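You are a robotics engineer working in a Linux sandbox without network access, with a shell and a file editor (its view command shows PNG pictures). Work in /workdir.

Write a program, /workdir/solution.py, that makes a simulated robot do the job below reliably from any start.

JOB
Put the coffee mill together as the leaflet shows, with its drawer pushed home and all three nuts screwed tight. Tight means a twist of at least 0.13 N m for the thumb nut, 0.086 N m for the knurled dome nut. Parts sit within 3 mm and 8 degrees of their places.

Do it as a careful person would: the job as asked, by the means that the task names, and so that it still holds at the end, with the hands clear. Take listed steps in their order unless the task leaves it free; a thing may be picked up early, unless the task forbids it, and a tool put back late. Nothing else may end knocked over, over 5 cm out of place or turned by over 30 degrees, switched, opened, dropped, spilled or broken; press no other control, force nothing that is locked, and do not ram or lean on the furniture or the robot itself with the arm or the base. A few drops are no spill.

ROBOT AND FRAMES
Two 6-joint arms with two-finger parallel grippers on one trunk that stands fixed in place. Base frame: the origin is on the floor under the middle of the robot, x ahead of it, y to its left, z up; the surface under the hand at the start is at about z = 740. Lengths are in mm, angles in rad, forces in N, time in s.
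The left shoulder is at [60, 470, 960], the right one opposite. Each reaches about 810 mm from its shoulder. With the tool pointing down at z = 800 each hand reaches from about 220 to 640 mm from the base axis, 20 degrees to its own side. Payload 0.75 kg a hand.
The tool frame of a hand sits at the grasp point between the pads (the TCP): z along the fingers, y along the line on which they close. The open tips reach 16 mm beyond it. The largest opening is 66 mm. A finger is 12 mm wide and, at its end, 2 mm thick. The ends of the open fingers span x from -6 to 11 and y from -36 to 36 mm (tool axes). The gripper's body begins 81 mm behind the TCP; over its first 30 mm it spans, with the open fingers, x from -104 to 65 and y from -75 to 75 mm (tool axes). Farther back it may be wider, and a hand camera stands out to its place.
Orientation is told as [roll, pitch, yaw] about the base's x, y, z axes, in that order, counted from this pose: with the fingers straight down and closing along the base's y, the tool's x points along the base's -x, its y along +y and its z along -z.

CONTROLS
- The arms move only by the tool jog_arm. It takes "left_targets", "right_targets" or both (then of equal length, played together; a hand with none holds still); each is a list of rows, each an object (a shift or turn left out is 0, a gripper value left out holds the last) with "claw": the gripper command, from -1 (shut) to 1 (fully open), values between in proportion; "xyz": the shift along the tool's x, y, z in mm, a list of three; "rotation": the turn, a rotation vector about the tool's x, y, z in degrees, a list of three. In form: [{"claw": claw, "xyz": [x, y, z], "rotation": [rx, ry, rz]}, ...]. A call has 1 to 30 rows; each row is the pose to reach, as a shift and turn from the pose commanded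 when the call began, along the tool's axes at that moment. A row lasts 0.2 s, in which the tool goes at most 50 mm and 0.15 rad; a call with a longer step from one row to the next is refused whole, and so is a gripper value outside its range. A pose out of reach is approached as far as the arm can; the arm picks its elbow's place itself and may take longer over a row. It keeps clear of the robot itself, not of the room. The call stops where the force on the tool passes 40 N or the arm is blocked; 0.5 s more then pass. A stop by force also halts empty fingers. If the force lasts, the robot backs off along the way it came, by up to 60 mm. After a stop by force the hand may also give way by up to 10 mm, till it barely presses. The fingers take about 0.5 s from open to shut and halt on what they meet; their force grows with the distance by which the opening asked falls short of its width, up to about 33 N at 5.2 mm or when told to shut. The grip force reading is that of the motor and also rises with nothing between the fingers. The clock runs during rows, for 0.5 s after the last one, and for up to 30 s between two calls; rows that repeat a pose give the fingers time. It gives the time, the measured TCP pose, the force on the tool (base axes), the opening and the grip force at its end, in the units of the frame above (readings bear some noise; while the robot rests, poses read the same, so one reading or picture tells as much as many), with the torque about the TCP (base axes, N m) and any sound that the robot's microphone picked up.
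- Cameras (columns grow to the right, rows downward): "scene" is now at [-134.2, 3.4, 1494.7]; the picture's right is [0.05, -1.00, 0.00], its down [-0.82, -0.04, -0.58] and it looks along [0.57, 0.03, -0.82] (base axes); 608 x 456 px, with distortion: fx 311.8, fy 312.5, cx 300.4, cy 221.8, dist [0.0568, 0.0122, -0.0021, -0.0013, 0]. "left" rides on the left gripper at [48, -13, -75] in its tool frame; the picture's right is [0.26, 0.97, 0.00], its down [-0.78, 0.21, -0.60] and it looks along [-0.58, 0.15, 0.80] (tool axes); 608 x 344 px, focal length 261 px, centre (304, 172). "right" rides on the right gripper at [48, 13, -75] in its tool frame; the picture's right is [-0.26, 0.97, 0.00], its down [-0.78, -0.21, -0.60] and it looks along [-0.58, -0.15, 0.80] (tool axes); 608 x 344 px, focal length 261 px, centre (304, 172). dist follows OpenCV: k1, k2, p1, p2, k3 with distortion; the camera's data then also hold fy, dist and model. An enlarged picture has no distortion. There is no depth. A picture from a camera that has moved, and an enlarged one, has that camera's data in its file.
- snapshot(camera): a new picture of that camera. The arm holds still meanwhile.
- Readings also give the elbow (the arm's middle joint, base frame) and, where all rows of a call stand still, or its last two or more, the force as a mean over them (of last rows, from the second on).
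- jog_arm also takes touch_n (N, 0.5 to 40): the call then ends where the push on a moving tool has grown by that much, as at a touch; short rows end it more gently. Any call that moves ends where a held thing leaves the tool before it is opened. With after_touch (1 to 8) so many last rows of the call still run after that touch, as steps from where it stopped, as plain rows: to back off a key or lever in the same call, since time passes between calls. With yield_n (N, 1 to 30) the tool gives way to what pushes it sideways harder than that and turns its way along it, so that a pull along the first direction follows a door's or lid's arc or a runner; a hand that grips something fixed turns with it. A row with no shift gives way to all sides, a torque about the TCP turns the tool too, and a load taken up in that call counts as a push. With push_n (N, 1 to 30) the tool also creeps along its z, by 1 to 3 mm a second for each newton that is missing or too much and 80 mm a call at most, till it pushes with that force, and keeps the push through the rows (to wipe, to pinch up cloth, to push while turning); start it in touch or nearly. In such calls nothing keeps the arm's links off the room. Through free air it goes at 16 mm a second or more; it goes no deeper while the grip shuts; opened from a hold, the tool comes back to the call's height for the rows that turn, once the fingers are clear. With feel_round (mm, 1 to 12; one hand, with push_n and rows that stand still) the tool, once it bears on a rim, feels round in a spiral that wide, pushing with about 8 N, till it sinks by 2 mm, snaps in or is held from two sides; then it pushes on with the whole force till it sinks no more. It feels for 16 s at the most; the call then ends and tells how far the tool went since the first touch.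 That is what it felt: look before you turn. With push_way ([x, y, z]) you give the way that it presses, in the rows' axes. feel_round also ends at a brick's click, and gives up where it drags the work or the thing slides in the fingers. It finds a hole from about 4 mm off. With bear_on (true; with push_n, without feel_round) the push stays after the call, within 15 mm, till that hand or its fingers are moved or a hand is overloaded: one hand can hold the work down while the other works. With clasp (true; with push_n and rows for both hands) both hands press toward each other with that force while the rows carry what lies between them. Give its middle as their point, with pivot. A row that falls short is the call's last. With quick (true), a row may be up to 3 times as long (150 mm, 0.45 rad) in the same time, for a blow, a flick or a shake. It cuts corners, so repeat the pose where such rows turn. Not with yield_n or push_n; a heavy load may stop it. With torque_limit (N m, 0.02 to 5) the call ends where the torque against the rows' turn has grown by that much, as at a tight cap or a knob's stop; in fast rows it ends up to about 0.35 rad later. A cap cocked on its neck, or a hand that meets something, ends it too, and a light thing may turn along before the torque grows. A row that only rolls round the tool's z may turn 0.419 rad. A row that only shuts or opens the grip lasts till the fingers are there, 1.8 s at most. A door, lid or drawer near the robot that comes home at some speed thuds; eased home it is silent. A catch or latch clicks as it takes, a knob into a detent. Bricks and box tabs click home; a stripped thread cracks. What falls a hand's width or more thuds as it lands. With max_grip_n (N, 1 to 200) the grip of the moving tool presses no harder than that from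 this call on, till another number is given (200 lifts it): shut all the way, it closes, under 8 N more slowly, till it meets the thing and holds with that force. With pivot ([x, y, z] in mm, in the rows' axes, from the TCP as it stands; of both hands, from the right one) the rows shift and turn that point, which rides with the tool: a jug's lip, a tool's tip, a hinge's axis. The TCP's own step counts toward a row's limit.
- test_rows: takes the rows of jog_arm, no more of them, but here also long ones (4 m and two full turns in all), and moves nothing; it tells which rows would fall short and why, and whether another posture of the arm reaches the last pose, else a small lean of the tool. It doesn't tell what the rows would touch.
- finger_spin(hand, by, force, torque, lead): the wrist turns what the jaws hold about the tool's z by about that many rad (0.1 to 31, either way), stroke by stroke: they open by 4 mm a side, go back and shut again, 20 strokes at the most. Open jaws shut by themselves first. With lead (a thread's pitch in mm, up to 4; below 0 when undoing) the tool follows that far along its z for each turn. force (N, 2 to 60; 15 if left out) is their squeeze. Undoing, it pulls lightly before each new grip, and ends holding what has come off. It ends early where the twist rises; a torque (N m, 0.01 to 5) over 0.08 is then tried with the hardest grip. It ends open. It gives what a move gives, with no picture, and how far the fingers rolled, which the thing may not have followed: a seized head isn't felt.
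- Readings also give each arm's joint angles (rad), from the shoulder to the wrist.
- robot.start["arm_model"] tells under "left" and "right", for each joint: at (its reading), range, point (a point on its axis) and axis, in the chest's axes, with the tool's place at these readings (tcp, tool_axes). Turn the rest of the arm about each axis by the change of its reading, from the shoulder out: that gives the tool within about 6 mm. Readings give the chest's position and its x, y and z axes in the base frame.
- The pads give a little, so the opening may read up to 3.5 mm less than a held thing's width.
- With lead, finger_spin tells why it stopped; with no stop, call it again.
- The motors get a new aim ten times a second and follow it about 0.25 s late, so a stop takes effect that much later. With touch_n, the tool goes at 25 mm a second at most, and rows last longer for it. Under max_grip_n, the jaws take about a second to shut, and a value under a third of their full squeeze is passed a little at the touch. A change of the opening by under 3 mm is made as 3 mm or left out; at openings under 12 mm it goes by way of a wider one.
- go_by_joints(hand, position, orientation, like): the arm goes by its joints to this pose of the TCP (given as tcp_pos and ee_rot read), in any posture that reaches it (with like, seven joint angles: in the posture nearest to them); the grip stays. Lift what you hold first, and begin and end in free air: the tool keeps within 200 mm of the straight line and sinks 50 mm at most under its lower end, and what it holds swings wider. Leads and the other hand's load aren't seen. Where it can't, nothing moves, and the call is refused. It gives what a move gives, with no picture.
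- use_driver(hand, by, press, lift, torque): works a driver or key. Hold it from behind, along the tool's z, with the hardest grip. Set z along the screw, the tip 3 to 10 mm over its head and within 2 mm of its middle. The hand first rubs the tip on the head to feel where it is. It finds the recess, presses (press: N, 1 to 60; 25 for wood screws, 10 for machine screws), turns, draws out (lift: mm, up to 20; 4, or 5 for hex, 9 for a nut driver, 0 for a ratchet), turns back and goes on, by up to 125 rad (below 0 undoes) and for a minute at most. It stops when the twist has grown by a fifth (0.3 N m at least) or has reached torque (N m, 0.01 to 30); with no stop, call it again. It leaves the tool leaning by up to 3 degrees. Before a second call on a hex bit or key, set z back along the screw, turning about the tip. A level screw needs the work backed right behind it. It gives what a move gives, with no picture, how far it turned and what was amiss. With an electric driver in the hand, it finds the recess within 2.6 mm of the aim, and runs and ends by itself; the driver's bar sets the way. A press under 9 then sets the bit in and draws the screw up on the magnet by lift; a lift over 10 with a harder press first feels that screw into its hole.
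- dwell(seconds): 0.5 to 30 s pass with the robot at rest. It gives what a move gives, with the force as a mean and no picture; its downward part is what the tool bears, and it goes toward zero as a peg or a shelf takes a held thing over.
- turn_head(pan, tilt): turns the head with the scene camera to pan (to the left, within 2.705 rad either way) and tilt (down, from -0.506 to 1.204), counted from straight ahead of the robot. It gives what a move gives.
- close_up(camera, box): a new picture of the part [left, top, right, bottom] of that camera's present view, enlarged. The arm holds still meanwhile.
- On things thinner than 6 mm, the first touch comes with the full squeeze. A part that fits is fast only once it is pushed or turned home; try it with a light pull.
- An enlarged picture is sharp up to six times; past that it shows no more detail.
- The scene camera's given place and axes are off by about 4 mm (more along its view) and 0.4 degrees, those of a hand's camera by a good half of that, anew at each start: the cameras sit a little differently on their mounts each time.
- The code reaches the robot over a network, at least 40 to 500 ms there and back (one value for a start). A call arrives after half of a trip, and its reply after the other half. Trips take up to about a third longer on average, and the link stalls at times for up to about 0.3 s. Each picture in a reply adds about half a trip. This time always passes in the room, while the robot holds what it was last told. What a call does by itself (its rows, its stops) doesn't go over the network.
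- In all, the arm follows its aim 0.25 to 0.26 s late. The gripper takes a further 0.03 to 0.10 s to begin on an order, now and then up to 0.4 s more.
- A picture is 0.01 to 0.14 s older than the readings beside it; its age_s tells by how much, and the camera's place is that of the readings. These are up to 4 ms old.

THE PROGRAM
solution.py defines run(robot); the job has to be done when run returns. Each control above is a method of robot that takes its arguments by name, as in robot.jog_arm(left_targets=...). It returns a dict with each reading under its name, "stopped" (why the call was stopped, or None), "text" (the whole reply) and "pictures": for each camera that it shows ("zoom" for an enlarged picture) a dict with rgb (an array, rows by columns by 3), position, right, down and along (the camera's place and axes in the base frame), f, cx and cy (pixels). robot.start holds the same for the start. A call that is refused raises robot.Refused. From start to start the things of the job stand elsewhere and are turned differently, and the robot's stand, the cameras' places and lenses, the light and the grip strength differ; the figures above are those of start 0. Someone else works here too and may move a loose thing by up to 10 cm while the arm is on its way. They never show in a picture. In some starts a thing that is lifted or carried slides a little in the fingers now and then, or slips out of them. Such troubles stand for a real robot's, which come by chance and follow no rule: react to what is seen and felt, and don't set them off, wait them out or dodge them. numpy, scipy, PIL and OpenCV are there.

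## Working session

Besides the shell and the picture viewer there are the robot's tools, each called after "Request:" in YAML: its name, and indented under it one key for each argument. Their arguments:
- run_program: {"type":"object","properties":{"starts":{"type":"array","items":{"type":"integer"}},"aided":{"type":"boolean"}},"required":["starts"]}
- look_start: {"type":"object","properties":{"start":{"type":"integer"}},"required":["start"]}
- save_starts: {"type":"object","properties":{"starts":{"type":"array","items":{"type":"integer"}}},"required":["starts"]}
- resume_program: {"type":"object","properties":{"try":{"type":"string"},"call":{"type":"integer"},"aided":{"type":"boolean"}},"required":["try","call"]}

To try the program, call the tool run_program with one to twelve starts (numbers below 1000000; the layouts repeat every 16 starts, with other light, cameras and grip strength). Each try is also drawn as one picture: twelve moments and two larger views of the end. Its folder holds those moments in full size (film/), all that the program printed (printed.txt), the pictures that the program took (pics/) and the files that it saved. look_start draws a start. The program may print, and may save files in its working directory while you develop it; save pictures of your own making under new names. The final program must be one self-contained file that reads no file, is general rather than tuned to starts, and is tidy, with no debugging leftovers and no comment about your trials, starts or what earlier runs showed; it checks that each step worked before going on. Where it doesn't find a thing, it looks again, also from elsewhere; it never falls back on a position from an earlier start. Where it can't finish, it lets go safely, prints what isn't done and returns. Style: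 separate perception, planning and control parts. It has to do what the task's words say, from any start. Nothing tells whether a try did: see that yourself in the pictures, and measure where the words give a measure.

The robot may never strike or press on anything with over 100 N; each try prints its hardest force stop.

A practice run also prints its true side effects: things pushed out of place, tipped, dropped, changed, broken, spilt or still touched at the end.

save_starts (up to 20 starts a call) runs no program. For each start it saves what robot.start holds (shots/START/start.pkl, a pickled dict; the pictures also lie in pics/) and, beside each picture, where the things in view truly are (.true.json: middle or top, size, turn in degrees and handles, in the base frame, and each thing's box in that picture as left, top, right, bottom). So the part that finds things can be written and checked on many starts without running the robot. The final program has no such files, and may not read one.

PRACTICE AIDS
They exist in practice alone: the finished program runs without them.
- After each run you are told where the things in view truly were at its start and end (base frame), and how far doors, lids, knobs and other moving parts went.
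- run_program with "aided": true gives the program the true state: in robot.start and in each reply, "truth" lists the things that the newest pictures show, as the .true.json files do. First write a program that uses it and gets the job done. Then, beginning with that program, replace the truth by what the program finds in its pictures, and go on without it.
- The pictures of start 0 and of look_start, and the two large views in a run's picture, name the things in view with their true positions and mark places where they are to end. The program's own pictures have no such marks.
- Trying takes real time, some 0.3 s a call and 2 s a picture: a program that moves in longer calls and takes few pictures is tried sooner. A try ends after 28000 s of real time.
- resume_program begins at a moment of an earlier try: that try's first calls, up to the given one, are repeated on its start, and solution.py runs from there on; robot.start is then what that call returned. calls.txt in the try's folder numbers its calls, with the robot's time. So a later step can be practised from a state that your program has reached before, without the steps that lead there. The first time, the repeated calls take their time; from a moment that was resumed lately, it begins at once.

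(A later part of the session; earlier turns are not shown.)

```bash
cd /workdir && cat src/d_cameras.py src/d_survey.py src/e_kin.py
```

```text
# =============================================================================
# Perception: the cameras.
# =============================================================================


class Camera:
    """Takes enlarged pictures of places, given in the frame of the camera's pose."""

    def __init__(self, link, name, picture):
        self.link, self.name = link, name
        self.size = np.array(picture["rgb"].shape[1::-1], float)
        self.matrix = np.array([[picture["f"], 0, picture["cx"]], [0, picture.get("fy", picture["f"]), picture["cy"]],
                                [0, 0, 1.0]])
        self.distortion = np.asarray(picture.get("dist", np.zeros(5)), float)

    def close_up(self, pose, points=None, margin=0.0):
        """A view that holds the points, with a margin in mm; without points, the widest one."""
        low, high = np.zeros(2), self.size
        if points is not None:
            local = apply(inverse(pose), points).reshape(-1, 3)
            local[:, 2] = np.maximum(local[:, 2], 20.0)
            pixels = cv2.projectPoints(local, np.zeros(3), np.zeros(3), self.matrix, self.distortion)[0][:, 0]
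            pad = margin * self.matrix[0, 0] / local[:, 2:]
            low, high = np.clip((pixels - pad).min(0), 0, self.size), np.clip((pixels + pad).max(0), 0, self.size)
        span = self.size * np.clip(((high - low) / self.size).max(), 1 / 6, 1.0)
        corner = np.clip((low + high - span) / 2, 0, self.size - span)
        box = [int(round(value)) for value in (*corner, *(corner + span))]
        view = View(self.link.call("close_up", camera=self.name, box=box)["pictures"]["zoom"])
        view.pose = pose
        return view


def plan_view(views, xs, ys, scale):
    """Joins views from one point into one that looks straight down, with scale mm a pixel on the table."""
    eye = views[0].eye
    size = (int((ys[1] - ys[0]) / scale), int((xs[1] - xs[0]) / scale))
    plan = View({"rgb": np.zeros((size[1], size[0], 3), np.uint8), "f": (eye[2] - TABLE_Z) / scale,
                 "cx": (ys[1] - eye[1]) / scale, "cy": (xs[1] - eye[0]) / scale,
                 "right": -Y, "down": -X, "along": -Z, "position": eye})
    total, weight = np.zeros(plan.rgb.shape, np.float32), np.full(plan.rgb.shape[:2], 1e-6, np.float32)
    corners = np.array([[0, 0], [size[0], 0], size, [0, size[1]]], np.float32)
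    for view in views:
        seen = view.project(plan.on_level(corners, TABLE_Z)).astype(np.float32)
        warp = cv2.getPerspectiveTransform(seen, corners)
        ramps = [np.maximum(np.minimum(np.arange(n), np.arange(n)[::-1]) - 2.0, 0.0) for n in view.size]
        share = cv2.warpPerspective((np.minimum.outer(ramps[1], ramps[0]) ** 3).astype(np.float32), warp, size)
        total += cv2.warpPerspective(view.rgb, warp, size, flags=cv2.INTER_CUBIC) * share[..., None]
        weight += share
    plan.rgb = np.clip(total / weight[..., None] + 0.5, 0, 255).astype(np.uint8)
    return plan

# =============================================================================
# Perception: finding the parts on the table.
# =============================================================================


def ring_of(radius, z, n=6):
    return circle(radius, z, n).tolist()


class Kind:
    """A sort of part: its shape, after how many degrees it looks the same, and spots of its colours."""

    def __init__(self, name, mesh, period, tips, **spots):
        self.name, self.mesh, self.period, self.tips = name, mesh, period, tips
        self.spots = [(colour, np.array(point, float)) for colour, points in spots.items() for point in points]
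        self.shape = [(mesh, HERE)]
        self.twist = 3.0 if name in ("hopper", "crank", "spindle") else 0.0
        self.slide = 36.0 if name == "spindle" else 12.0


KINDS = {kind.name: kind for kind in (
    Kind("box", BOX, 360, False, red=[[x, y, LID_Z] for x in (-64, 0, 64) for y in (-64, 0, 64) if x or y],
         brass=[[STUD_XY, STUD_XY, 95], [-STUD_XY, -STUD_XY, 95]], steel=ring_of(11, POCKET_Z, 4)),
    Kind("hopper", HOPPER, 180, True, brass=ring_of(38, 40, 8) + [[x, 0, 3] for x in (-75, -55, 55, 75)]),
    Kind("ring", RING, 60, True, steel=ring_of(19.5, 23, 12)),
    Kind("crank", CRANK, 360, True, steel=[[0, 0, 8], [20, 0, 3], [35, 0, 3], [50, 0, 3]],
         red=[[80, 0, 18], [80, 0, 30]]),
    Kind("drawer", DRAWER, 360, True, red=[[x, -35, 36] for x in (-24, -12, 0, 12, 24)], brass=[[0, -50, 24]],
         plain=[[x, y, 30] for x in (-26, 26) for y in (10, 50)]),
    Kind("spindle", SPINDLE, 60, False, steel=ring_of(5, 24, 4) + [[0, 0, 33]], plain=ring_of(25, 24, 4)),
    Kind("thumb nut", THUMB_NUT, 0, False, brass=ring_of(6.5, 15) + [[0, 0, 5], [0, 0, 10]], plain=ring_of(24, 8)),
    Kind("dome nut", DOME_NUT, 0, False, chrome=ring_of(4, 18, 4), plain=ring_of(22, 12)))}
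BOARDS = {"left": Mesh(block((-120, 120), (-95, 95), (0, 9.5))), "right": Mesh(block((-120, 120), (-105, 105), (0, 9.5)))}
TABLE_X, TABLE_Y = (200.0, 790.0), (-500.0, 560.0)
FARTHEST_X = 715.0
PLAN_SCALE = 0.7


def ramp(value, low, high):
    return np.clip((value - low) / (high - low), 0.0, 1.0)


def colour_maps(view):
    """How much each pixel looks like each material, judged against the table. Paper and the robot count as plain."""
    light = np.log(cv2.GaussianBlur(view.rgb.astype(np.float32), (0, 0), 1.2) + 8.0)
    light -= np.median(light[::4, ::4].reshape(-1, 3), axis=0)
    warm, yellow, dark = light[..., 0] - light[..., 1], light[..., 1] - light[..., 2], -light.mean(2)
    grey = ramp(-warm, 0.08, 0.17) * ramp(-yellow, 0.08, 0.2)
    maps = {"brass": ramp(yellow, 0.2, 0.42)}
    maps["red"] = ramp(warm, 0.04, 0.12) * ramp(dark, 0.15, 0.35) * (1 - maps["brass"])
    maps["steel"] = np.maximum(ramp(dark, 0.35, 0.7) * ramp(-warm, -0.06, 0.04), grey)
    maps["chrome"] = grey * ramp(-dark, -0.7, -0.4)
    sheets = cv2.morphologyEx((grey > 0.5).astype(np.uint8), cv2.MORPH_OPEN, np.ones((31, 61), np.uint8))
    sheets = cv2.dilate(cv2.morphologyEx(sheets, cv2.MORPH_CLOSE, np.ones((1, 301), np.uint8)), np.ones((15, 151), np.uint8))
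    maps = {colour: shares * (1 - sheets) for colour, shares in maps.items()}
    maps["plain"] = 1 - np.max(list(maps.values()), axis=0)
    return maps


def covered(view, mesh, pose):
    """The pixels that a body takes up."""
    mask = np.zeros(view.rgb.shape[:2], np.uint8)
    for face in np.round(view.project(apply(pose, mesh.faces))).astype(np.int32):
        cv2.fillConvexPoly(mask, face, 1)
    return cv2.dilate(mask, np.ones((7, 7), np.uint8)) > 0


class Survey:
    """What stands where in a plan view. Things that have been found hide what is looked for later."""

    GRID = 3.0

    def __init__(self, plan):
        self.plan, self.colours, self.bodies = plan, colour_maps(plan), []

    def add(self, mesh, pose):
        self.bodies.append((mesh, pose))
        mask = covered(self.plan, mesh, pose)
        for colour, shares in self.colours.items():
            shares[mask] = 0.7 if colour == "plain" else 0.0

    def guesses(self, kind, stance, count):
        """The poses at which the colours fit best."""
        maps = {colour: cv2.GaussianBlur(shares, (0, 0), 2.5) for colour, shares in self.colours.items()}
        size = (int((FARTHEST_X - TABLE_X[0]) / self.GRID), int((TABLE_Y[1] - TABLE_Y[0]) / self.GRID))
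        cells = np.array([[0, 0], [100, 0], [0, 100]], np.float32)
        period, peaks = kind.period if stance is HERE else 360, []
        level = TABLE_Z if kind.mesh is BOX else (TABLE_Z + BOARD_Z) / 2
        for yaw in np.arange(0.0, max(period, 1.0), 10.0):
            first = upright(TABLE_X[0], TABLE_Y[0], level, yaw) @ stance
            own, plain = [], []
            for colour, point in kind.spots:
                pixels = self.plan.project(apply(first, point) + np.c_[cells, np.zeros(3)] * self.GRID)
                warp = cv2.getAffineTransform(cells, pixels.astype(np.float32))
                shares = cv2.warpAffine(maps[colour], warp, size, flags=cv2.INTER_LINEAR | cv2.WARP_INVERSE_MAP)
                (plain if colour == "plain" else own).append(shares)
            match = np.mean(own, axis=0) * (0.3 + 0.7 * np.mean(plain, axis=0) if plain else 1.0)
            for row, column in zip(*np.nonzero((match >= cv2.dilate(match, np.ones((9, 9)))) & (match > 0.25))):
                peaks.append((match[row, column], yaw, shift(column * self.GRID, row * self.GRID, 0.0) @ first))
        kept = []
        for match, yaw, pose in sorted(peaks, key=lambda peak: -peak[0]):
            middle = apply(pose, kind.mesh.middle)
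            if all(length(middle - apply(other, kind.mesh.middle)) > 20 or abs(wrap(yaw - its, max(period, 1))) > 25
                   for _, its, other in kept):
                kept.append((match, yaw, pose))
                if len(kept) == count:
                    break
        return [(match, pose) for match, _, pose in kept]

    def slid(self, kind, pose, reach):
        """How well the outline matches at its best shift within reach mm, and the pose there."""
        middle = apply(pose, kind.mesh.middle)
        outline = Outline(self.plan, [(kind.mesh, pose)], self.bodies, 6.0, 150)
        match, offset = self.plan.edge_map.best_shifts(outline, reach / PLAN_SCALE)[0]
        there = self.plan.on_level(self.plan.project(middle) + offset, middle[2])
        return match * min(len(outline) / 20, 1.0), shift(there - middle) @ pose

    def refined(self, kind, pose):
        """Turns and tips a guess for as long as its outline matches better."""
        match, pose = self.slid(kind, pose, 8 + kind.mesh.radius / 3)
        for degrees in (10.0, 10.0, 5.0, 5.0, 2.5):
            middle = apply(pose, kind.mesh.middle)
            ways = [*([Z, -Z] if kind.period else []), *(circle(1, 0, 8) if kind.tips else [])]
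            tried = [self.slid(kind, turn(way, degrees, middle) @ pose, 8 + kind.mesh.radius / 6) for way in ways]
            match, pose = max([(match, pose), *tried], key=lambda one: one[0])
        return match, pose

    def find(self, kind, stance=HERE):
        """The best fit of a kind of part, or None."""
        starts = [(colours, *self.refined(kind, guess))
                  for colours, guess in self.guesses(kind, stance, 12 if kind.period == 360 else 8)]
        lean, fits = 4.0 if kind.tips else 0.6, []
        for colours, _, pose in sorted(starts, key=lambda start: -start[1] - 0.2 * start[0])[:4]:
            spread = doubt([8, 8, 6 if kind.mesh is BOX else 1], [lean, lean, 6])
            fit = fit_pose([self.plan], kind.shape, pose, spread, screens=self.bodies, reaches=(12, 8, 6, 4, 3, 3))
            fits.append((fit.score + 0.3 * colours, fit))
        return max(fits, key=lambda fit: fit[0])[1] if fits else None

    def find_mill(self, shape, last):
        """The box with what is fitted to it, turned the same way round as it last was."""
        fits = [] if last is None else [fit_near([self.plan], shape, last, doubt([10, 10, 3], [0.3, 0.3, 4]), 30.0)]
        if not fits or fits[0].score < 0.5:
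            fit = self.find(KINDS["box"])
            if fit and last is not None and abs(wrap(yaw_of(fit.pose) - yaw_of(last))) > 90:
                fit.pose = fit.pose @ turn(Z, 180)
            fits += [fit] if fit else []
        if not fits or max(fit.score for fit in fits) < 0.25:
            raise Trouble("the box is not in sight")
        return max(fits, key=lambda fit: fit.score)

    def find_board(self, side):
        mesh, fits = BOARDS[side], []
        edges = EdgeMap(self.plan, 4)
        for yaw in range(-12, 13, 2):
            pose = upright(540.0, 230.0 if side == "left" else -190.0, TABLE_Z, yaw)
            match, offset = edges.best_shifts(Outline(self.plan, [(mesh, pose)], (), 10.0, 150), 230)[0]
            there = self.plan.on_level(self.plan.project(pose[:3, 3]) + offset, TABLE_Z)
            fits.append((match, shift(there - pose[:3, 3]) @ pose))
        pose = max(fits, key=lambda fit: fit[0])[1]
        return fit_pose([self.plan], [(mesh, HERE)], pose, doubt([8, 8, 0.3], [0.1, 0.1, 3]), screens=self.bodies)


def opening_shows(view, box):
    """Above 0 where a view shows the drawer's dark opening at the box's -y, below 0 where it shows a plain wall."""
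    xs, zs = (grid.ravel() for grid in np.meshgrid(np.arange(-56.0, 57.0, 2.0), np.arange(13.0, 40.0, 2.0)))
    points = apply(box, np.stack([xs, np.full(len(xs), -60.5), zs], 1))
    pixels = view.project(points)
    seen = view.holds(pixels) & ~view.hidden(points, [(BOX, box), *view.screens])
    facing = unit(view.eye - points.mean(0)) @ -box[:3, 1]
    inner, outer = seen & (np.abs(xs) < 25), seen & (np.abs(xs) > 34)
    if facing < 0.1 or min(inner.sum(), outer.sum()) < 15:
        return 0.0
    light = cv2.remap(view.rgb.mean(2).astype(np.float32), pixels[None].astype(np.float32), None, cv2.INTER_LINEAR)[0] + 5
    return facing * (np.log(np.percentile(light[outer], 30) / np.percentile(light[inner], 30)) - 0.35)


class Thing:
    def __init__(self, kind, pose):
        self.kind, self.pose = kind, pose

    @property
    def body(self):
        return self.kind.mesh, self.pose

    @property
    def middle(self):
        return apply(self.pose, self.kind.mesh.middle)


SURVEY_ORDER = ("hopper", "ring", "crank", "drawer", "spindle", "thumb nut", "dome nut")


class Bench:
    """What is known to be where: the box, the parts that are fitted to it, the loose parts and the boards."""

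    def __init__(self, link):
        link.call("turn_head", pan=0.0, tilt=0.85)
        picture = link.call("snapshot", camera="scene")["pictures"]["scene"]
        self.camera, self.head = Camera(link, "scene", picture), View(picture).pose
        self.box, self.fitted, self.loose, self.boards, self.cups = None, [], [], [], []
        self.views, self.plan = [], None

    @property
    def mill(self):
        """The box with what is fitted to it, as a shape."""
        return [(BOX, HERE), *(part.body for part in self.fitted)]

    def bodies(self, without=None):
        mill = [] if without is self.box else [(mesh, self.box.pose @ place) for mesh, place in self.mill]
        return [*mill, *(thing.body for thing in self.loose if thing is not without), *self.cups]

    def part(self, name):
        """The part of a kind that was fitted last."""
        return [part for part in self.fitted if part.kind.name == name][-1]

    def nearest(self, name):
        """The loose part of a kind that is nearest to the box."""
        things = [thing for thing in self.loose if thing.kind.name == name]
        if not things:
            raise Trouble(f"no {name} is in sight")
        return min(things, key=lambda thing: length(thing.middle - self.box.middle))

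    def room(self, without=None):
        return Room(self.bodies(without), self.boards)

    def photograph(self):
        xs, ys = np.linspace(*TABLE_X, 3), np.linspace(TABLE_Y[0] + 25, TABLE_Y[1] - 25, 4)
        self.views = [self.camera.close_up(self.head, rectangle(xs[i:], ys[k:], TABLE_Z), 12.0)
                      for i in range(2) for k in range(3)]

    def survey(self, held=()):
        """Finds everything in the newest photographs, but for the things that are held."""
        for view in self.views:
            view.pose = self.head
        self.plan = plan_view(self.views, (TABLE_X[0] - 10, TABLE_X[1] + 40), TABLE_Y, PLAN_SCALE)
        survey = Survey(self.plan)
        self.box = Thing(KINDS["box"], level(survey.find_mill(self.mill, self.box and self.box.pose).pose))
        for mesh, place in self.mill:
            survey.add(mesh, self.box.pose @ place)
        self.loose = []
        for name in SURVEY_ORDER:
            for _ in range(1 + (name == "thumb nut") - sum(part.kind.name == name for part in (*self.fitted, *held))):
                fit = survey.find(KINDS[name])
                if fit and fit.score > 0.25:
                    self.loose.append(Thing(KINDS[name], fit.pose))
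                    survey.add(KINDS[name].mesh, fit.pose)
        self.boards = [(BOARDS[side], survey.find_board(side).pose) for side in BOARDS]
        for thing in self.loose:
            self.set_down(thing)
        self.cups = self.cups or [(CUP, thing.pose) for thing in self.loose if thing.kind.name == "spindle"]

    def set_down(self, thing):
        """Moves a thing along the line of sight until it rests on the table or a board."""
        ray, room = thing.middle - self.head[:3, 3], Room([], self.boards)
        skin = apply(thing.pose, thing.kind.mesh.skin)
        for drop in np.arange(-12.0, 15.0):
            step = ray * drop / -ray[2]
            if (skin[:, 2] + step[2] - room.floor(skin + step, -3.0)).min() < 0.5:
                break
        thing.pose = shift(step) @ thing.pose

    def aim_head(self, box):
        """Corrects the head camera's axes so that it sees the box where the hands do."""
        eye, lid = self.head[:3, 3], Z * LID_Z
        seen, felt = unit(apply(self.box.pose, lid) - eye), unit(apply(box, lid) - eye)
        self.head = spin(np.cross(seen, felt), eye) @ self.head

# =============================================================================
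# Planning: what the arms reach.
# =============================================================================


class Kinematics:
    """One arm: waist, shoulder, elbow and a wrist whose three axes meet."""

    def __init__(self, model, chest):
        used = [0, 1, 3, 4, 5, 6]
        self.axes, self.points = unit(np.array(model["axis"])[used]), np.array(model["point"])[used] + chest
        self.at, self.range = np.array(model["at"])[used], np.array(model["range"])[used]
        self.shoulder, elbow, wrist = self.points[[1, 2, 4]]
        self.upper, self.fore = length(elbow - self.shoulder), length(wrist - elbow)
        self.hand = length(np.array(model["tcp"]) + chest - wrist)
        self.side = float(np.sign(self.axes[0, 2]))
        rise = unit(elbow - self.shoulder)
        self.crook = float(np.arctan2(rise @ (turn(Z, np.degrees(self.side * self.at[0]))[:3, 0]), rise[2]) - self.at[1])

    def frames(self, q):
        """The elbow's place, the wrist's place and the tool's axes."""
        plane = spin(Z * self.side * q[0])
        elbow = self.shoulder + (plane @ spin(Y * (q[1] + self.crook)))[:3, 2] * self.upper
        forearm = plane @ spin(Y * (q[1] + q[2]))
        tool = forearm @ spin(Z * self.side * q[3]) @ spin(Y * q[4]) @ spin(Z * self.side * q[5])
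        return elbow, elbow + forearm[:3, 2] * self.fore, tool[:3, :3]

    def forward(self, q):
        _, wrist, axes = self.frames(q)
        return pose_of(axes, wrist + axes[:, 2] * self.hand)

    def jacobian(self, q):
        """The tool's step, as gap() gives it, per rad of each joint."""
        here = self.forward(q)
        return np.array([gap(here, self.forward(q + step)) for step in np.eye(6) * 1e-4]).T / 1e-4

    def stretch(self, pose):
        """How far the wrist is from the shoulder with the tool at this pose."""
        return length(pose[:3, 3] - pose[:3, 2] * self.hand - self.shoulder)

    def solve(self, pose):
        """The joint angles for a pose, with the elbow up and the wrist bent down."""
        reach = pose[:3, 3] - pose[:3, 2] * self.hand - self.shoulder
        span = min(length(reach), self.upper + self.fore - 1e-3)
        waist = np.arctan2(reach[1], reach[0])
        bend = np.arccos((span ** 2 - self.upper ** 2 - self.fore ** 2) / (2 * self.upper * self.fore))
        lean = (np.arctan2(length(reach[:2]), reach[2])
                - np.arctan2(self.fore * np.sin(bend), self.upper + self.fore * np.cos(bend)))
        rest = (spin(Z * waist) @ spin(Y * (lean + bend)))[:3, :3].T @ pose[:3, :3]
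        roll, twist = np.arctan2(rest[1, 2], rest[0, 2]), np.arctan2(rest[2, 1], -rest[2, 0])
        return np.array([self.side * waist, lean - self.crook, bend + self.crook,
                         self.side * roll, np.arccos(np.clip(rest[2, 2], -1, 1)), self.side * twist])
```

```bash
cd /workdir && cat src/f_plan.py src/g_hand.py
```

```text
# =============================================================================
# Planning: room for the hand, grips and ways.
# =============================================================================


class Solid:
    """Convex pieces that move together, to measure their distance from other things."""

    def __init__(self, *pieces):
        self.pieces = [np.reshape(piece, (-1, 3)) for piece in pieces]
        self.corners = np.concatenate(self.pieces)
        self.planes = [np.unique(ConvexHull(piece).equations.round(3), axis=0).astype(np.float32) for piece in self.pieces]

    def distance(self, points, limit):
        """The distance to the nearest of the points, negative inside, and limit at the most."""
        for piece, planes in zip(self.pieces, self.planes):
            near = points[np.all((points > piece.min(0) - limit) & (points < piece.max(0) + limit), axis=1)]
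            if len(near):
                limit = min(limit, float((near @ planes[:, :3].T + planes[:, 3]).max(1).min()))
        return limit


def hand_solid(opening, *loads):
    """The gripper in the tool frame, with the boxes round what it carries: pairs of a mesh and its pose."""
    finger = finger_lofts(opening, -72.0)[0]
    carried = [apply(pose, block(*zip(mesh.corners.min(0), mesh.corners.max(0)))) for mesh, pose in loads]
    return Solid(finger, finger * [1, -1, 1], block((-104, 65), (-75, 75), (-200, -81)),
                 block((-30, 65), (-45, 45), (-81, -68)), *carried)


ROBOT_PLATE = Mesh(block((150, 182), (-320, 320), (800, 835)))


class Room:
    """Bodies on the table that a hand has to keep clear of."""

    def __init__(self, bodies, boards=()):
        self.boards = boards
        self.points = np.concatenate([ROBOT_PLATE.skin, *(apply(pose, mesh.skin) for mesh, pose in bodies)])

    def floor(self, points, border=0.0):
        """The height of the table or board under each point."""
        heights = np.full(len(points), TABLE_Z)
        for mesh, pose in self.boards:
            over = np.all(np.abs(apply(inverse(pose), points)[:, :2]) < mesh.corners.max(0)[:2] + border, axis=1)
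            heights[over] = BOARD_Z
        return heights

    def headroom(self, solid, pose):
        corners = apply(pose, solid.corners)
        return float((corners[:, 2] - self.floor(corners, 3.0)).min())

    def clearance(self, solid, pose, limit=20.0):
        corners = apply(pose, solid.corners)
        near = np.all((self.points > corners.min(0) - limit) & (self.points < corners.max(0) + limit), axis=1)
        return solid.distance(apply(inverse(pose), self.points[near]).astype(np.float32), limit)


def strain(arm, pose):
    """How awkward a pose is for an arm: 0 for an easy one, infinite where it is out of reach."""
    stretch, joints = arm.stretch(pose), arm.solve(pose)
    if stretch > 597 or not 0.3 < joints[4] < 2.1 or abs(joints[3]) > 1.7 or abs(joints[5]) > 2.9:
        return np.inf
    excess = np.array([(stretch - 500) / 60, (stretch - 560) / 20, (0.7 - joints[4]) / 0.25, (abs(joints[5]) - 2.5) / 0.4])
    return float((np.maximum(excess, 0.0) ** 2).sum())


class Grip:
    """The tool's pose in a part's frame, the width that it holds and the opening to come with."""

    def __init__(self, point, tips, azimuth, lean, width, opening, cost=0.0, middle=2.5):
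        """The pads meet the part at point and reach down to the height tips. A lean lowers the camera's side."""
        angle = np.radians(lean)
        beyond = (point[2] - tips - 5 * abs(np.sin(angle))) / np.cos(angle)
        self.pose = shift(point) @ turn(Z, azimuth) @ turn(Y, -lean) @ TOOL_DOWN @ shift(-middle, 0.0, beyond - 16.0)
        self.point, self.lean, self.width, self.opening = point, lean, width, opening
        self.cost = cost + (lean / 25) ** 2


LEANS = range(-30, 51, 5)
GRIPS = {
    "box": [Grip(apply(turn(Z, side), (0, 46.5, 82.5)), 76.5, side + flip, lean, 47, 63, side % 180 == 0)
            for side in range(0, 360, 90) for flip in (0, 180) for lean in LEANS],
    "drawer": [Grip((0, -17, 22), 12, 90, lean, 56, 66) for lean in LEANS],
    "ring": [Grip((0, 0, 19.5), 13.5, azimuth, lean, 44, 62) for azimuth in range(30, 360, 60) for lean in LEANS],
    "spindle": [Grip((0, 0, 49), 49 - 7 * np.cos(np.radians(lean)) - 5 * np.sin(np.radians(lean)), azimuth, lean, 10, 40)
                for azimuth in range(0, 360, 15) for lean in range(0, 36, 5)],
    "hopper": [Grip((0, 0, 46.5), 37, side + off, lean, 22, 42, (off / 15) ** 2)
               for side in (90, 270) for off in (-30, -15, 0, 15, 30) for lean in LEANS],
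    "crank": [Grip((0, 0, 7), 2, side + off, lean, 20, 44, (off / 15) ** 2 + side / 90)
              for side in (0, 180) for off in (-30, -15, 0, 15, 30) for lean in LEANS],
    "thumb nut": [Grip((0, 0, 10), 4, azimuth, lean, 19.5, 42) for azimuth in range(0, 360, 15) for lean in LEANS],
    "dome nut": [Grip((0, 0, 7), 2, azimuth, lean, 21.5, 44) for azimuth in range(0, 360, 15) for lean in LEANS]}
STAND_OFF = 65.0
DRAWER_PUSH = Grip((0, -38, 19), 16.5, 90, 30, 30, 30, middle=-1.33)


def backed(pose, distance):
    return pose @ shift(0.0, 0.0, -distance)


def raised(pose, height):
    return shift(0.0, 0.0, height) @ pose


def crowding(room, grip, tool):
    """How narrow it is for the open hand on its way to a grip: 0 in the open, infinite where it would hit."""
    solid = hand_solid(grip.opening)
    gap_left = min(room.clearance(solid, backed(tool, distance), 15.0) for distance in (0.0, 20.0, STAND_OFF))
    return np.inf if gap_left < 2.5 or room.headroom(solid, tool) < -4.0 else ((15.0 - gap_left) / 6) ** 2


def arc(first, last, lift):
    """Joint angles from 0 to 1 along a way that the shoulder raises by lift rad in between."""
    def course(share):
        rise = lift * min(1.0, share / 0.2, (1 - share) / 0.2)
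        ahead = np.clip((share - 0.15) / 0.7, 0.0, 1.0) if lift else share
        return first + (last - first) * ahead + rise * np.array([0.0, -1.0, 0.0, 0.0, 0.6, 0.0])

    return course


def plan_way(arm, room, solid, first, last):
    """The lowest arc between two postures that is nowhere nearer to things than at its ends, or than 25 mm."""
    def gaps(course):
        poses = [arm.forward(course(share)) for share in np.linspace(0.0, 1.0, 25)]
        return np.array([min(room.clearance(solid, pose, 25.0), room.headroom(solid, pose)) for pose in poses])

    best = None
    for lift in (0.0, 0.06, 0.12, 0.2, 0.3, 0.4):
        course = arc(first, last, lift)
        along = gaps(course)
        wanted = np.minimum(np.minimum(along[0] + np.arange(25) * 3.0, along[-1] + np.arange(25)[::-1] * 3.0), 25.0)
        short = (wanted - along).max()
        if best is None or short < best[0]:
            best = short, course
        if short < 2.0:
            break
    return best[1]


BOX_SOLID = Solid(block((-70, 70), (-70, 70), (0, LID_Z)))
WORK_X, WORK_Y, WORK_YAW = 303.0, -80.0, 180.0


def level(pose):
    """A pose of the box as it stands on the table."""
    middle = apply(pose, Z * LID_Z)
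    return upright(middle[0], middle[1], TABLE_Z, yaw_of(pose))


def plan_box_ways(box, room):
    """Lists of poses that draw the box out from between the boards and turn it to where both hands reach it."""
    start, yaw, best = box[:2, 3], yaw_of(box), None
    for aside in (0.0, 15.0, -15.0, 35.0, -35.0):
        goal = np.array([WORK_X, WORK_Y + aside])
        for slant in (0.0, 0.1, -0.1, 0.25, -0.25):
            out = np.array([WORK_X, start[1] + slant * (start[0] - WORK_X)]) if start[0] > WORK_X + 25 else start
            ways = []
            for angle in (wrap(WORK_YAW - yaw), wrap(WORK_YAW - yaw) - np.copysign(360.0, wrap(WORK_YAW - yaw))):
                draw = np.linspace(0, 1, 1 + int(length(out - start) / 15), endpoint=False)
                swivel = np.linspace(0, 1, 2 + int(max(length(goal - out) / 15, abs(angle) / 8)))
                ways.append([upright(*(start + (out - start) * s), TABLE_Z, yaw) for s in draw]
                            + [upright(*(out + (goal - out) * s), TABLE_Z, yaw + angle * s) for s in swivel])
            cost = abs(aside) / 10 + abs(slant) * 4 + max(20.0 - room.clearance(BOX_SOLID, pose) for pose in ways[0][2:] or ways[0])
            if best is None or cost < best[0]:
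                best = cost, ways[:1]
    return best[1]


def plan_box_stroke(arms, way, room):
    """The arm and grip that take the box farthest along a way, and the poses up to there."""
    best = (np.inf,)
    for name, arm in arms.items():
        for grip in GRIPS["box"]:
            worst = strain(arm, way[0] @ grip.pose) + 0.3 * strain(arm, backed(way[0] @ grip.pose, STAND_OFF))
            roll, count = arm.solve(way[0] @ grip.pose)[5], 0
            for pose in way if worst < np.inf else ():
                tool = pose @ grip.pose
                if strain(arm, tool) > max(worst, 6.0) or abs(arm.solve(tool)[5] - roll) > 1.0:
                    break
                roll, count = arm.solve(tool)[5], count + 1
            cost = grip.cost + worst + 0.5 * (len(way) - count) + 3.0 * (count < len(way))
            if count > 1 and cost < best[0]:
                cost += crowding(room, grip, way[0] @ grip.pose)
                best = min(best, (cost, name, grip, way[:count]), key=lambda choice: choice[0])
    return best[1:]


def plan_viewpoint(arm, target, distance):
    """A pose on the arm's own side from which the hand's camera sees a point between the open fingers."""
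    facing = turn(Z, heading(target - arm.shoulder))
    poses = [shift(target) @ facing @ turn(Y, -lean) @ TOOL_DOWN @ shift(distance * 0.5, 0, -distance) for lean in range(0, 50, 5)]
    return min(poses, key=lambda pose: strain(arm, pose) + tilt_of(pose @ TOOL_DOWN) / 20)


def seats(place, step):
    """A part's place in the box's frame, in each of the turns that will do."""
    return [place @ turn(Z, angle) for angle in np.arange(0.0, 360.0, step)]


class Thread:
    """How a nut is screwed down: how far, with what twist, and how the fingers stand over its seat."""

    def __init__(self, run, least, wanted, tips, headings):
        self.run, self.least, self.wanted, self.tips, self.headings = run, least, wanted, tips, headings


class Step:
    """A part with its places and the way that it goes in. At each gate, so many mm short of its place, it enters something."""

    def __init__(self, name, places, way, above, gates, point=ORIGIN, thread=None):
        self.name, self.places, self.way = name, places, np.array(way, float)
        self.above, self.gates, self.point, self.thread = above, gates, np.array(point, float), thread

    def short_of(self, place, distance):
        return shift(-self.way * distance) @ place


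CRANK_Z = 146.0
STUD_THREAD = Thread(6.2, 0.13, 0.21, 9.0, (45, 225))
SPINDLE_THREAD = Thread(4.8, 0.086, 0.15, 5.0, range(0, 360, 15))
STEPS = [Step("drawer", [shift(0, -28.4, 9.5)], Y, 112.0, [88.6], (0, 57, 0)),
         Step("ring", seats(shift(0, 0, POCKET_Z), 60), -Z, 32.0, [11.3]),
         Step("spindle", seats(shift(0, 0, 60.7), 15), -Z, 54.0, [24.0, 14.0]),
         Step("hopper", seats(upright(0, 0, LID_Z + 1, 45), 180), -Z, 98.0, [40.5, 15.7], (0, 0, 30)),
         Step("thumb nut", seats(shift(STUD_XY, STUD_XY, 96.9), 15), -Z, 24.0, [5.8], thread=STUD_THREAD),
         Step("thumb nut", seats(shift(-STUD_XY, -STUD_XY, 96.9), 15), -Z, 24.0, [5.8], thread=STUD_THREAD),
         Step("crank", seats(shift(0, 0, CRANK_Z), 60), -Z, 38.0, [22.2, 11.4]),
         Step("dome nut", seats(shift(0, 0, CRANK_Z + 16.8), 15), -Z, 22.0, [5.4], thread=SPINDLE_THREAD)]
BLOCK_HEADING = 70.0
SPINDLE_PLAY = 0.8


def plan_places(step, bench):
    """A step's places, as what is already fitted has left them."""
    if step.name == "crank":
        places = [turn(Z, yaw_of(bench.part("spindle").pose)) @ place for place in step.places]
        return [place for place in places if 30 <= (yaw_of(bench.box.pose @ place) - BLOCK_HEADING) % 360 < 150]
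    if step.name == "dome nut":
        return [shift(bench.part("crank").pose[:3, 0] * [1, 1, 0] * SPINDLE_PLAY) @ place for place in step.places]
    return step.places


def plan_block(box):
    """The pose in which a level hand's shut fingers stand in the way of the crank's knob."""
    return shift(box[:3, 3]) @ turn(Z, BLOCK_HEADING) @ shift(71.0, 0.0, CRANK_Z + 12) @ turn(Y, 88) @ TOOL_DOWN


STROKE = 45.0
PIVOT = np.array([2.5, 0.0, 10.0])


def plan_strokes(arm, box, seat, thread):
    """The tool's pose in the box's frame halfway through a stroke on a nut."""
    def cost(stance):
        ends = [box @ stance @ turn(Z, angle, PIVOT) for angle in (-STROKE, 0.0, STROKE)]
        return sum(strain(arm, pose) + (arm.solve(pose)[5] / 2) ** 2 for pose in ends)

    return min((upright(*seat + Z * thread.tips, angle) @ TOOL_DOWN @ shift(-PIVOT[0], 0.0, -16.0) for angle in thread.headings),
               key=cost)


def plan_place(arm, held, goals, room, opening):
    """The cost and the number of the goal at which a part that is held so is best put down."""
    solid, best = hand_solid(opening), (np.inf, 0)
    costs = [strain(arm, goal @ inverse(held)) + 0.5 * strain(arm, raised(goal @ inverse(held), 40.0))
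             + (arm.solve(goal @ inverse(held))[5] / 2) ** 2 for goal in goals]
    for number in np.argsort(costs):
        if costs[number] >= best[0]:
            break
        gap_left = room.clearance(solid, goals[number] @ inverse(held), 10.0)
        best = min(best, (costs[number] + ((10.0 - gap_left) / 4) ** 2, number))
    return best


def plan_pick(arms, thing, goals, room, goal_room):
    """The cost, arm and grip with which a part is best taken to one of some goals."""
    choices, best = [], (np.inf, None, None)
    for name, arm in arms.items():
        for grip in GRIPS[thing.kind.name]:
            tool = thing.pose @ grip.pose
            choices.append((grip.cost + strain(arm, tool) + 0.3 * strain(arm, backed(tool, STAND_OFF)), name, grip))
    for cost, name, grip in sorted(choices, key=lambda choice: choice[0]):
        if cost >= best[0]:
            break
        cost += crowding(room, grip, thing.pose @ grip.pose)
        if cost < best[0]:
            cost += plan_place(arms[name], inverse(grip.pose), goals, goal_room, grip.width)[0]
            best = min(best, (cost, name, grip), key=lambda choice: choice[0])
    return best

# =============================================================================
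# Control: the hands.
# =============================================================================


class Trouble(Exception):
    """A step did not go as it should."""


class Link:
    """The robot's calls, with the newest readings kept."""

    def __init__(self, robot):
        self.robot, self.readings = robot, robot.start

    def call(self, name, **arguments):
        try:
            reply = getattr(self.robot, name)(**arguments)
        except self.robot.Refused as refusal:
            raise Trouble(f"{name} was refused: {refusal}") from refusal
        if "left_tcp_pos" in reply:
            self.readings = reply
        return reply


FULL_OPENING = 66.0
SAG = np.array([0.0, -17.0, -9.0, 0.0, 1.0, 0.0]) / 1000
BIG = np.array([True, True, True, False, False, False])
MOST_SLACK = np.array([20.0, 60.0, 40.0, 6.0, 6.0, 6.0]) / 1000
OFFSET_SPREAD = np.array([25.0, 20.0, 25.0, 60.0, 50.0, 50.0]) / 1000
OFFSET_DRIFT = np.array([2.0, 2.5, 3.0, 6.0, 6.0, 6.0]) / 1000
ROW_TURN = 0.12


def claw_for(opening):
    return float(np.clip(2 * opening / FULL_OPENING - 1, -1.0, 1.0))


class Hand:
    """One arm with its gripper and camera. Its poses are true ones, as far as they are known."""

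    def __init__(self, link, name):
        self.link, self.name = link, name
        start = link.robot.start
        self.arm = Kinematics(start["arm_model"][name], np.array(start["chest position"]))
        self.camera = Camera(link, name, start["pictures"][name])
        self.mount = inverse(self.read) @ View(start["pictures"][name]).pose
        self.slack, self.offsets, self.travel = np.zeros(6), np.zeros(6), 0.0
        self.load, self.load_width = None, 0.0
        at_tool = self.arm.jacobian(self.joints)[:3] / 6.0
        self.doubt = np.linalg.inv(np.diag(OFFSET_SPREAD ** -2) + at_tool.T @ at_tool)

    def reading(self, key):
        return np.array(self.link.readings[f"{self.name}_{key}"])

    @property
    def read(self):
        """The tool's pose as the motors tell it."""
        return pose_of(Rotation.from_euler("xyz", self.reading("ee_rot")).as_matrix(), self.reading("tcp_pos")) @ TOOL_DOWN

    @property
    def pose(self):
        return self.arm.forward(self.joints + self.offsets)

    @property
    def joints(self):
        return self.arm.solve(self.read)

    @property
    def opening(self):
        return float(self.reading("gripper_width"))

    @property
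    def twist(self):
        """The torque against a roll about the tool's z, with the wrist's friction in it."""
        return float(-self.reading("ft_torque") @ self.pose[:3, 2])

    def joints_for(self, pose):
        return self.arm.solve(pose) - self.offsets

    def friction(self, joints):
        """How far the command has to lead each of the three big joints before it moves."""
        reach = length((self.arm.frames(joints)[1] - self.arm.shoulder)[:2])
        return np.array([3.5, np.clip(0.06 * reach - 16.0, 8.0, 18.0), 5.5, 0.0, 0.0, 0.0]) / 1000

    def play(self, path, opening=None, rows_each=1, **options):
        """Goes through joint angles, a row each. The big joints get a lead; the wrist's misses count half, as they scatter."""
        start = before = self.joints
        origin = inverse(self.arm.forward(start + SAG + self.slack))
        slack, poses = self.slack * BIG, [HERE]
        for joints in path:
            way = np.clip((joints - before) / 0.002, -1.0, 1.0)
            slack = slack + way * np.maximum(self.friction(joints) - np.sign(way) * slack, 0.0)
            last, pose, before = poses[-1], origin @ self.arm.forward(joints + SAG + slack), joints
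            step = gap(last, pose)
            count = max(rows_each, 1 + int(max(length(step[:3]) / 48.0, length(step[3:]) / (0.4 if options.get("quick") else 0.145))))
            poses += [between(last, pose, (k + 1) / count) for k in range(count)]
        claw = {} if opening is None else {"claw": claw_for(opening)}
        rows = [{"xyz": pose[:3, 3].tolist(), "rotation": np.degrees(rotvec_of(pose)).tolist(), **claw} for pose in poses[1:31]]
        reply = self.link.call("jog_arm", **{f"{self.name}_targets": rows}, **options)
        slid = np.clip(np.abs(self.joints - start) / 0.08, 0.0, 1.0)
        slack = slack + (before - self.joints) * np.where(BIG, 1.0 - slid, 0.5)
        self.slack = -SAG if reply["stopped"] else np.clip(slack, -MOST_SLACK, MOST_SLACK)
        self.travel += 0.05 + length((self.joints - start)[:5]) + 0.1 * abs((self.joints - start)[5])
        if self.load and self.opening < self.load_width - 5.0:
            name, self.load = self.load.kind.name, None
            raise Trouble(f"the {name} has slipped out of the fingers")
        return reply

    def follow(self, course, step, **options):
        """Goes along joint angles that are given as a function from 0 to 1, at step mm a row."""
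        shares = np.linspace(0.0, 1.0, 21)
        poses = [self.arm.forward(course(share)) for share in shares]
        steps = np.array([gap(a, b) for a, b in zip(poses, poses[1:])])
        rates = np.maximum(np.linalg.norm(steps[:, :3], axis=1) / step, np.linalg.norm(steps[:, 3:], axis=1) / ROW_TURN)
        marks = np.r_[0.0, np.cumsum(rates + 1e-6)]
        count = int(np.ceil(marks[-1]))
        path = [course(share) for share in np.interp(np.arange(1, count + 1) / count * marks[-1], marks, shares)]
        for part in np.array_split(path, 1 + count // 27):
            reply = self.play(part, **options)
            if reply["stopped"]:
                break
        return reply

    def line(self, goal, step=15.0, **options):
        """Goes to a pose in a straight line."""
        start = self.pose
        return self.follow(lambda share: self.joints_for(between(start, goal, share)), step, **options)

    def travel_to(self, goal, room, opening=None):
        """Goes to a pose over whatever is in the way."""
        solid = hand_solid(max(self.opening, opening or 0.0), *([self.load.body] if self.load else []))
        course = plan_way(self.arm, room, solid, self.joints + self.offsets, self.arm.solve(goal))
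        return self.follow(lambda share: course(share) - self.offsets, 25.0 if self.load else 35.0, opening=opening)

    @property
    def carried(self):
        """The pose of what the hand holds."""
        return self.pose @ self.load.pose

    def tool_for(self, pose):
        """The tool's pose that brings what it holds to a pose."""
        return pose @ inverse(self.load.pose)

    def miss(self, goal, point):
        return gap(self.pose @ shift(point), goal @ shift(point))

    def nudge(self, goal, point=ORIGIN, way=Z, **options):
        """One small move of a point that rides with the tool. It is most exact across a way, and spares the big joints."""
        joints = self.joints
        weights = np.eye(6) / 0.009
        weights[:3, :3] = np.eye(3) / 0.5 - np.outer(way, way) * (1 / 0.5 - 1 / 1.0)
        effect = self.arm.jacobian(joints + self.offsets)
        effect[:3] -= cross_matrix(goal[:3, :3] @ point) @ effect[3:]
        effect, miss, choices = weights @ effect, weights @ self.miss(goal, point), []
        for free in product((False, True), repeat=3):
            used, step = np.r_[free, True, True, True], np.zeros(6)
            step[used] = np.linalg.lstsq(effect[:, used], miss, rcond=None)[0]
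            turned_round = (step * self.slack < 0) * np.minimum(np.abs(self.slack) / 0.01, 1.0) * BIG
            choices.append((length(effect @ step - miss) ** 2 + 0.2 * sum(free) + 1.5 * turned_round.sum(), step))
        return self.play([joints + min(choices, key=lambda choice: choice[0])[1]], rows_each=3, **options)

    def settle(self, goal, within=1.0, point=ORIGIN, way=Z, tries=5):
        """Brings a point that rides with the tool to its place, and the tool nearly to its axes."""
        for _ in range(tries):
            miss = self.miss(goal, point)
            along = miss[:3] @ way
            if max(length(miss[:3] - way * along), abs(along) * 0.6, length(miss[3:]) * 70.0) < within:
                break
            self.nudge(goal, point, way)

    def roll(self, goal, point, **options):
        """Turns the upright tool to a goal's heading with the wrist alone, and keeps a point of it over the goal's."""
        first, last = self.joints + self.offsets, self.arm.solve(goal)
        joints, path = first.copy(), []
        for share in np.linspace(0.0, 1.0, 2 + int(abs(last[5] - first[5]) / (0.38 if options.get("quick") else 0.13)))[1:]:
            joints[5] = first[5] + (last[5] - first[5]) * share
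            for _ in range(2):
                here, effect = self.arm.forward(joints), self.arm.jacobian(joints)[:, 3:5]
                effect = effect[:3] - cross_matrix(here[:3, :3] @ point) @ effect[3:]
                joints[3:5] += np.linalg.solve(effect[:2], (apply(goal, point) - apply(here, point))[:2])
            path.append(joints - self.offsets)
        return self.play(path, **options)

    def grip(self, opening, **options):
        """Opens or shuts the fingers to so many mm, and tells the opening that they come to."""
        self.link.call("jog_arm", **{f"{self.name}_targets": [{"claw": claw_for(opening)}]}, **options)
        return self.opening

    def look(self, points=None, margin=0.0):
        view = self.camera.close_up(self.pose @ self.mount, points, margin)
        view.screens = [(finger_screen(self.opening), self.pose)]
        return view

    def locate(self, view, shape, expected, own_doubt, reach, screens=(), least=0.35):
        """Fits a resting thing in a view of this hand, and learns from it how far the joints' readings are off."""
        self.doubt = self.doubt + np.diag(OFFSET_DRIFT ** 2) * min(self.travel, 1.0)
        self.travel, before = 0.0, self.pose
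        effect = -self.arm.jacobian(self.joints + self.offsets)
        effect[:3] -= cross_matrix(expected[:3, 3] - before[:3, 3]) @ effect[3:]
        spread = effect @ self.doubt @ effect.T + own_doubt
        roll = np.degrees(np.sqrt(np.trace(spread[3:, 3:]) / 3))
        rolls = np.arange(-2, 3) * 3.0 if roll > 2 else (-2.0, 0.0, 2.0) if roll > 0.8 else (0.0,)
        fit = fit_near([view], shape, expected, spread, reach, screens, rolls, (0.95, 1.0, 1.05) if reach > 12 else (1.0,))
        if fit.score >= least:
            gain = self.doubt @ effect.T @ np.linalg.inv(spread)
            self.offsets = self.offsets + gain @ gap(expected, fit.pose)
            self.doubt = self.doubt - gain @ (spread - fit.covariance) @ gain.T
            change = self.pose @ inverse(before)
            fit.pose, view.pose = change @ fit.pose, change @ view.pose
            view.screens = [(mesh, change @ pose) for mesh, pose in view.screens]
        return fit

    def locate_load(self, view, screens=()):
        """Fits what the hand holds in a view of its own. It may have slid down or swung round between the pads."""
        tool, load = self.pose, self.load
        play = doubt([1.5, 0.3, 1.5], [0.6, 3.0, 0.6], -load.pose[:3, 3])
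        play[3:, 3:] += np.outer(load.pose[:3, 2], load.pose[:3, 2]) * np.radians(load.kind.twist) ** 2
        axes = np.kron(np.eye(2), tool[:3, :3])
        play = axes @ play @ axes.T
        fit = fit_near([view], load.kind.shape, self.carried, play, 4.0, screens, (0.0,))
        down = unit(-tool[2, :3] * [1, 0, 1])
        guesses = [tool @ shift(down * drop) @ turn(Y, swing, PIVOT) @ load.pose
                   for drop in np.arange(0.0, load.kind.slide + 1, 4.0) for swing in range(-18, 19, 6) if drop or swing]
        slid = fit_best(view, load.kind.shape, guesses, play, 2.5, screens, max(20, fit.count // 2))
        if slid.score > fit.score + 0.06 and slid.count > fit.count / 2:
            print("  SLID", g6(self.carried, slid.pose), fit.score, slid.score)  #dev
            fit = slid
        if fit.score >= 0.3:
            load.pose = inverse(tool) @ fit.pose
        return fit

    def find_mount(self):
        """Finds from the open fingers how the camera sits on the hand."""
        fingers = finger_lines(self.opening)
        view = self.camera.close_up(self.mount, [[4, -33, 16], [4, 33, 16], [0, -36, -14], [0, 36, -14]], 8.0)
        fit = fit_near([view], [(fingers, HERE)], HERE, doubt(2.5, 0.2, view.eye), 10.0, rolls=(0.0,))
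        if fit.score > 0.3:
            self.mount = inverse(fit.pose) @ self.mount
        return fit
```

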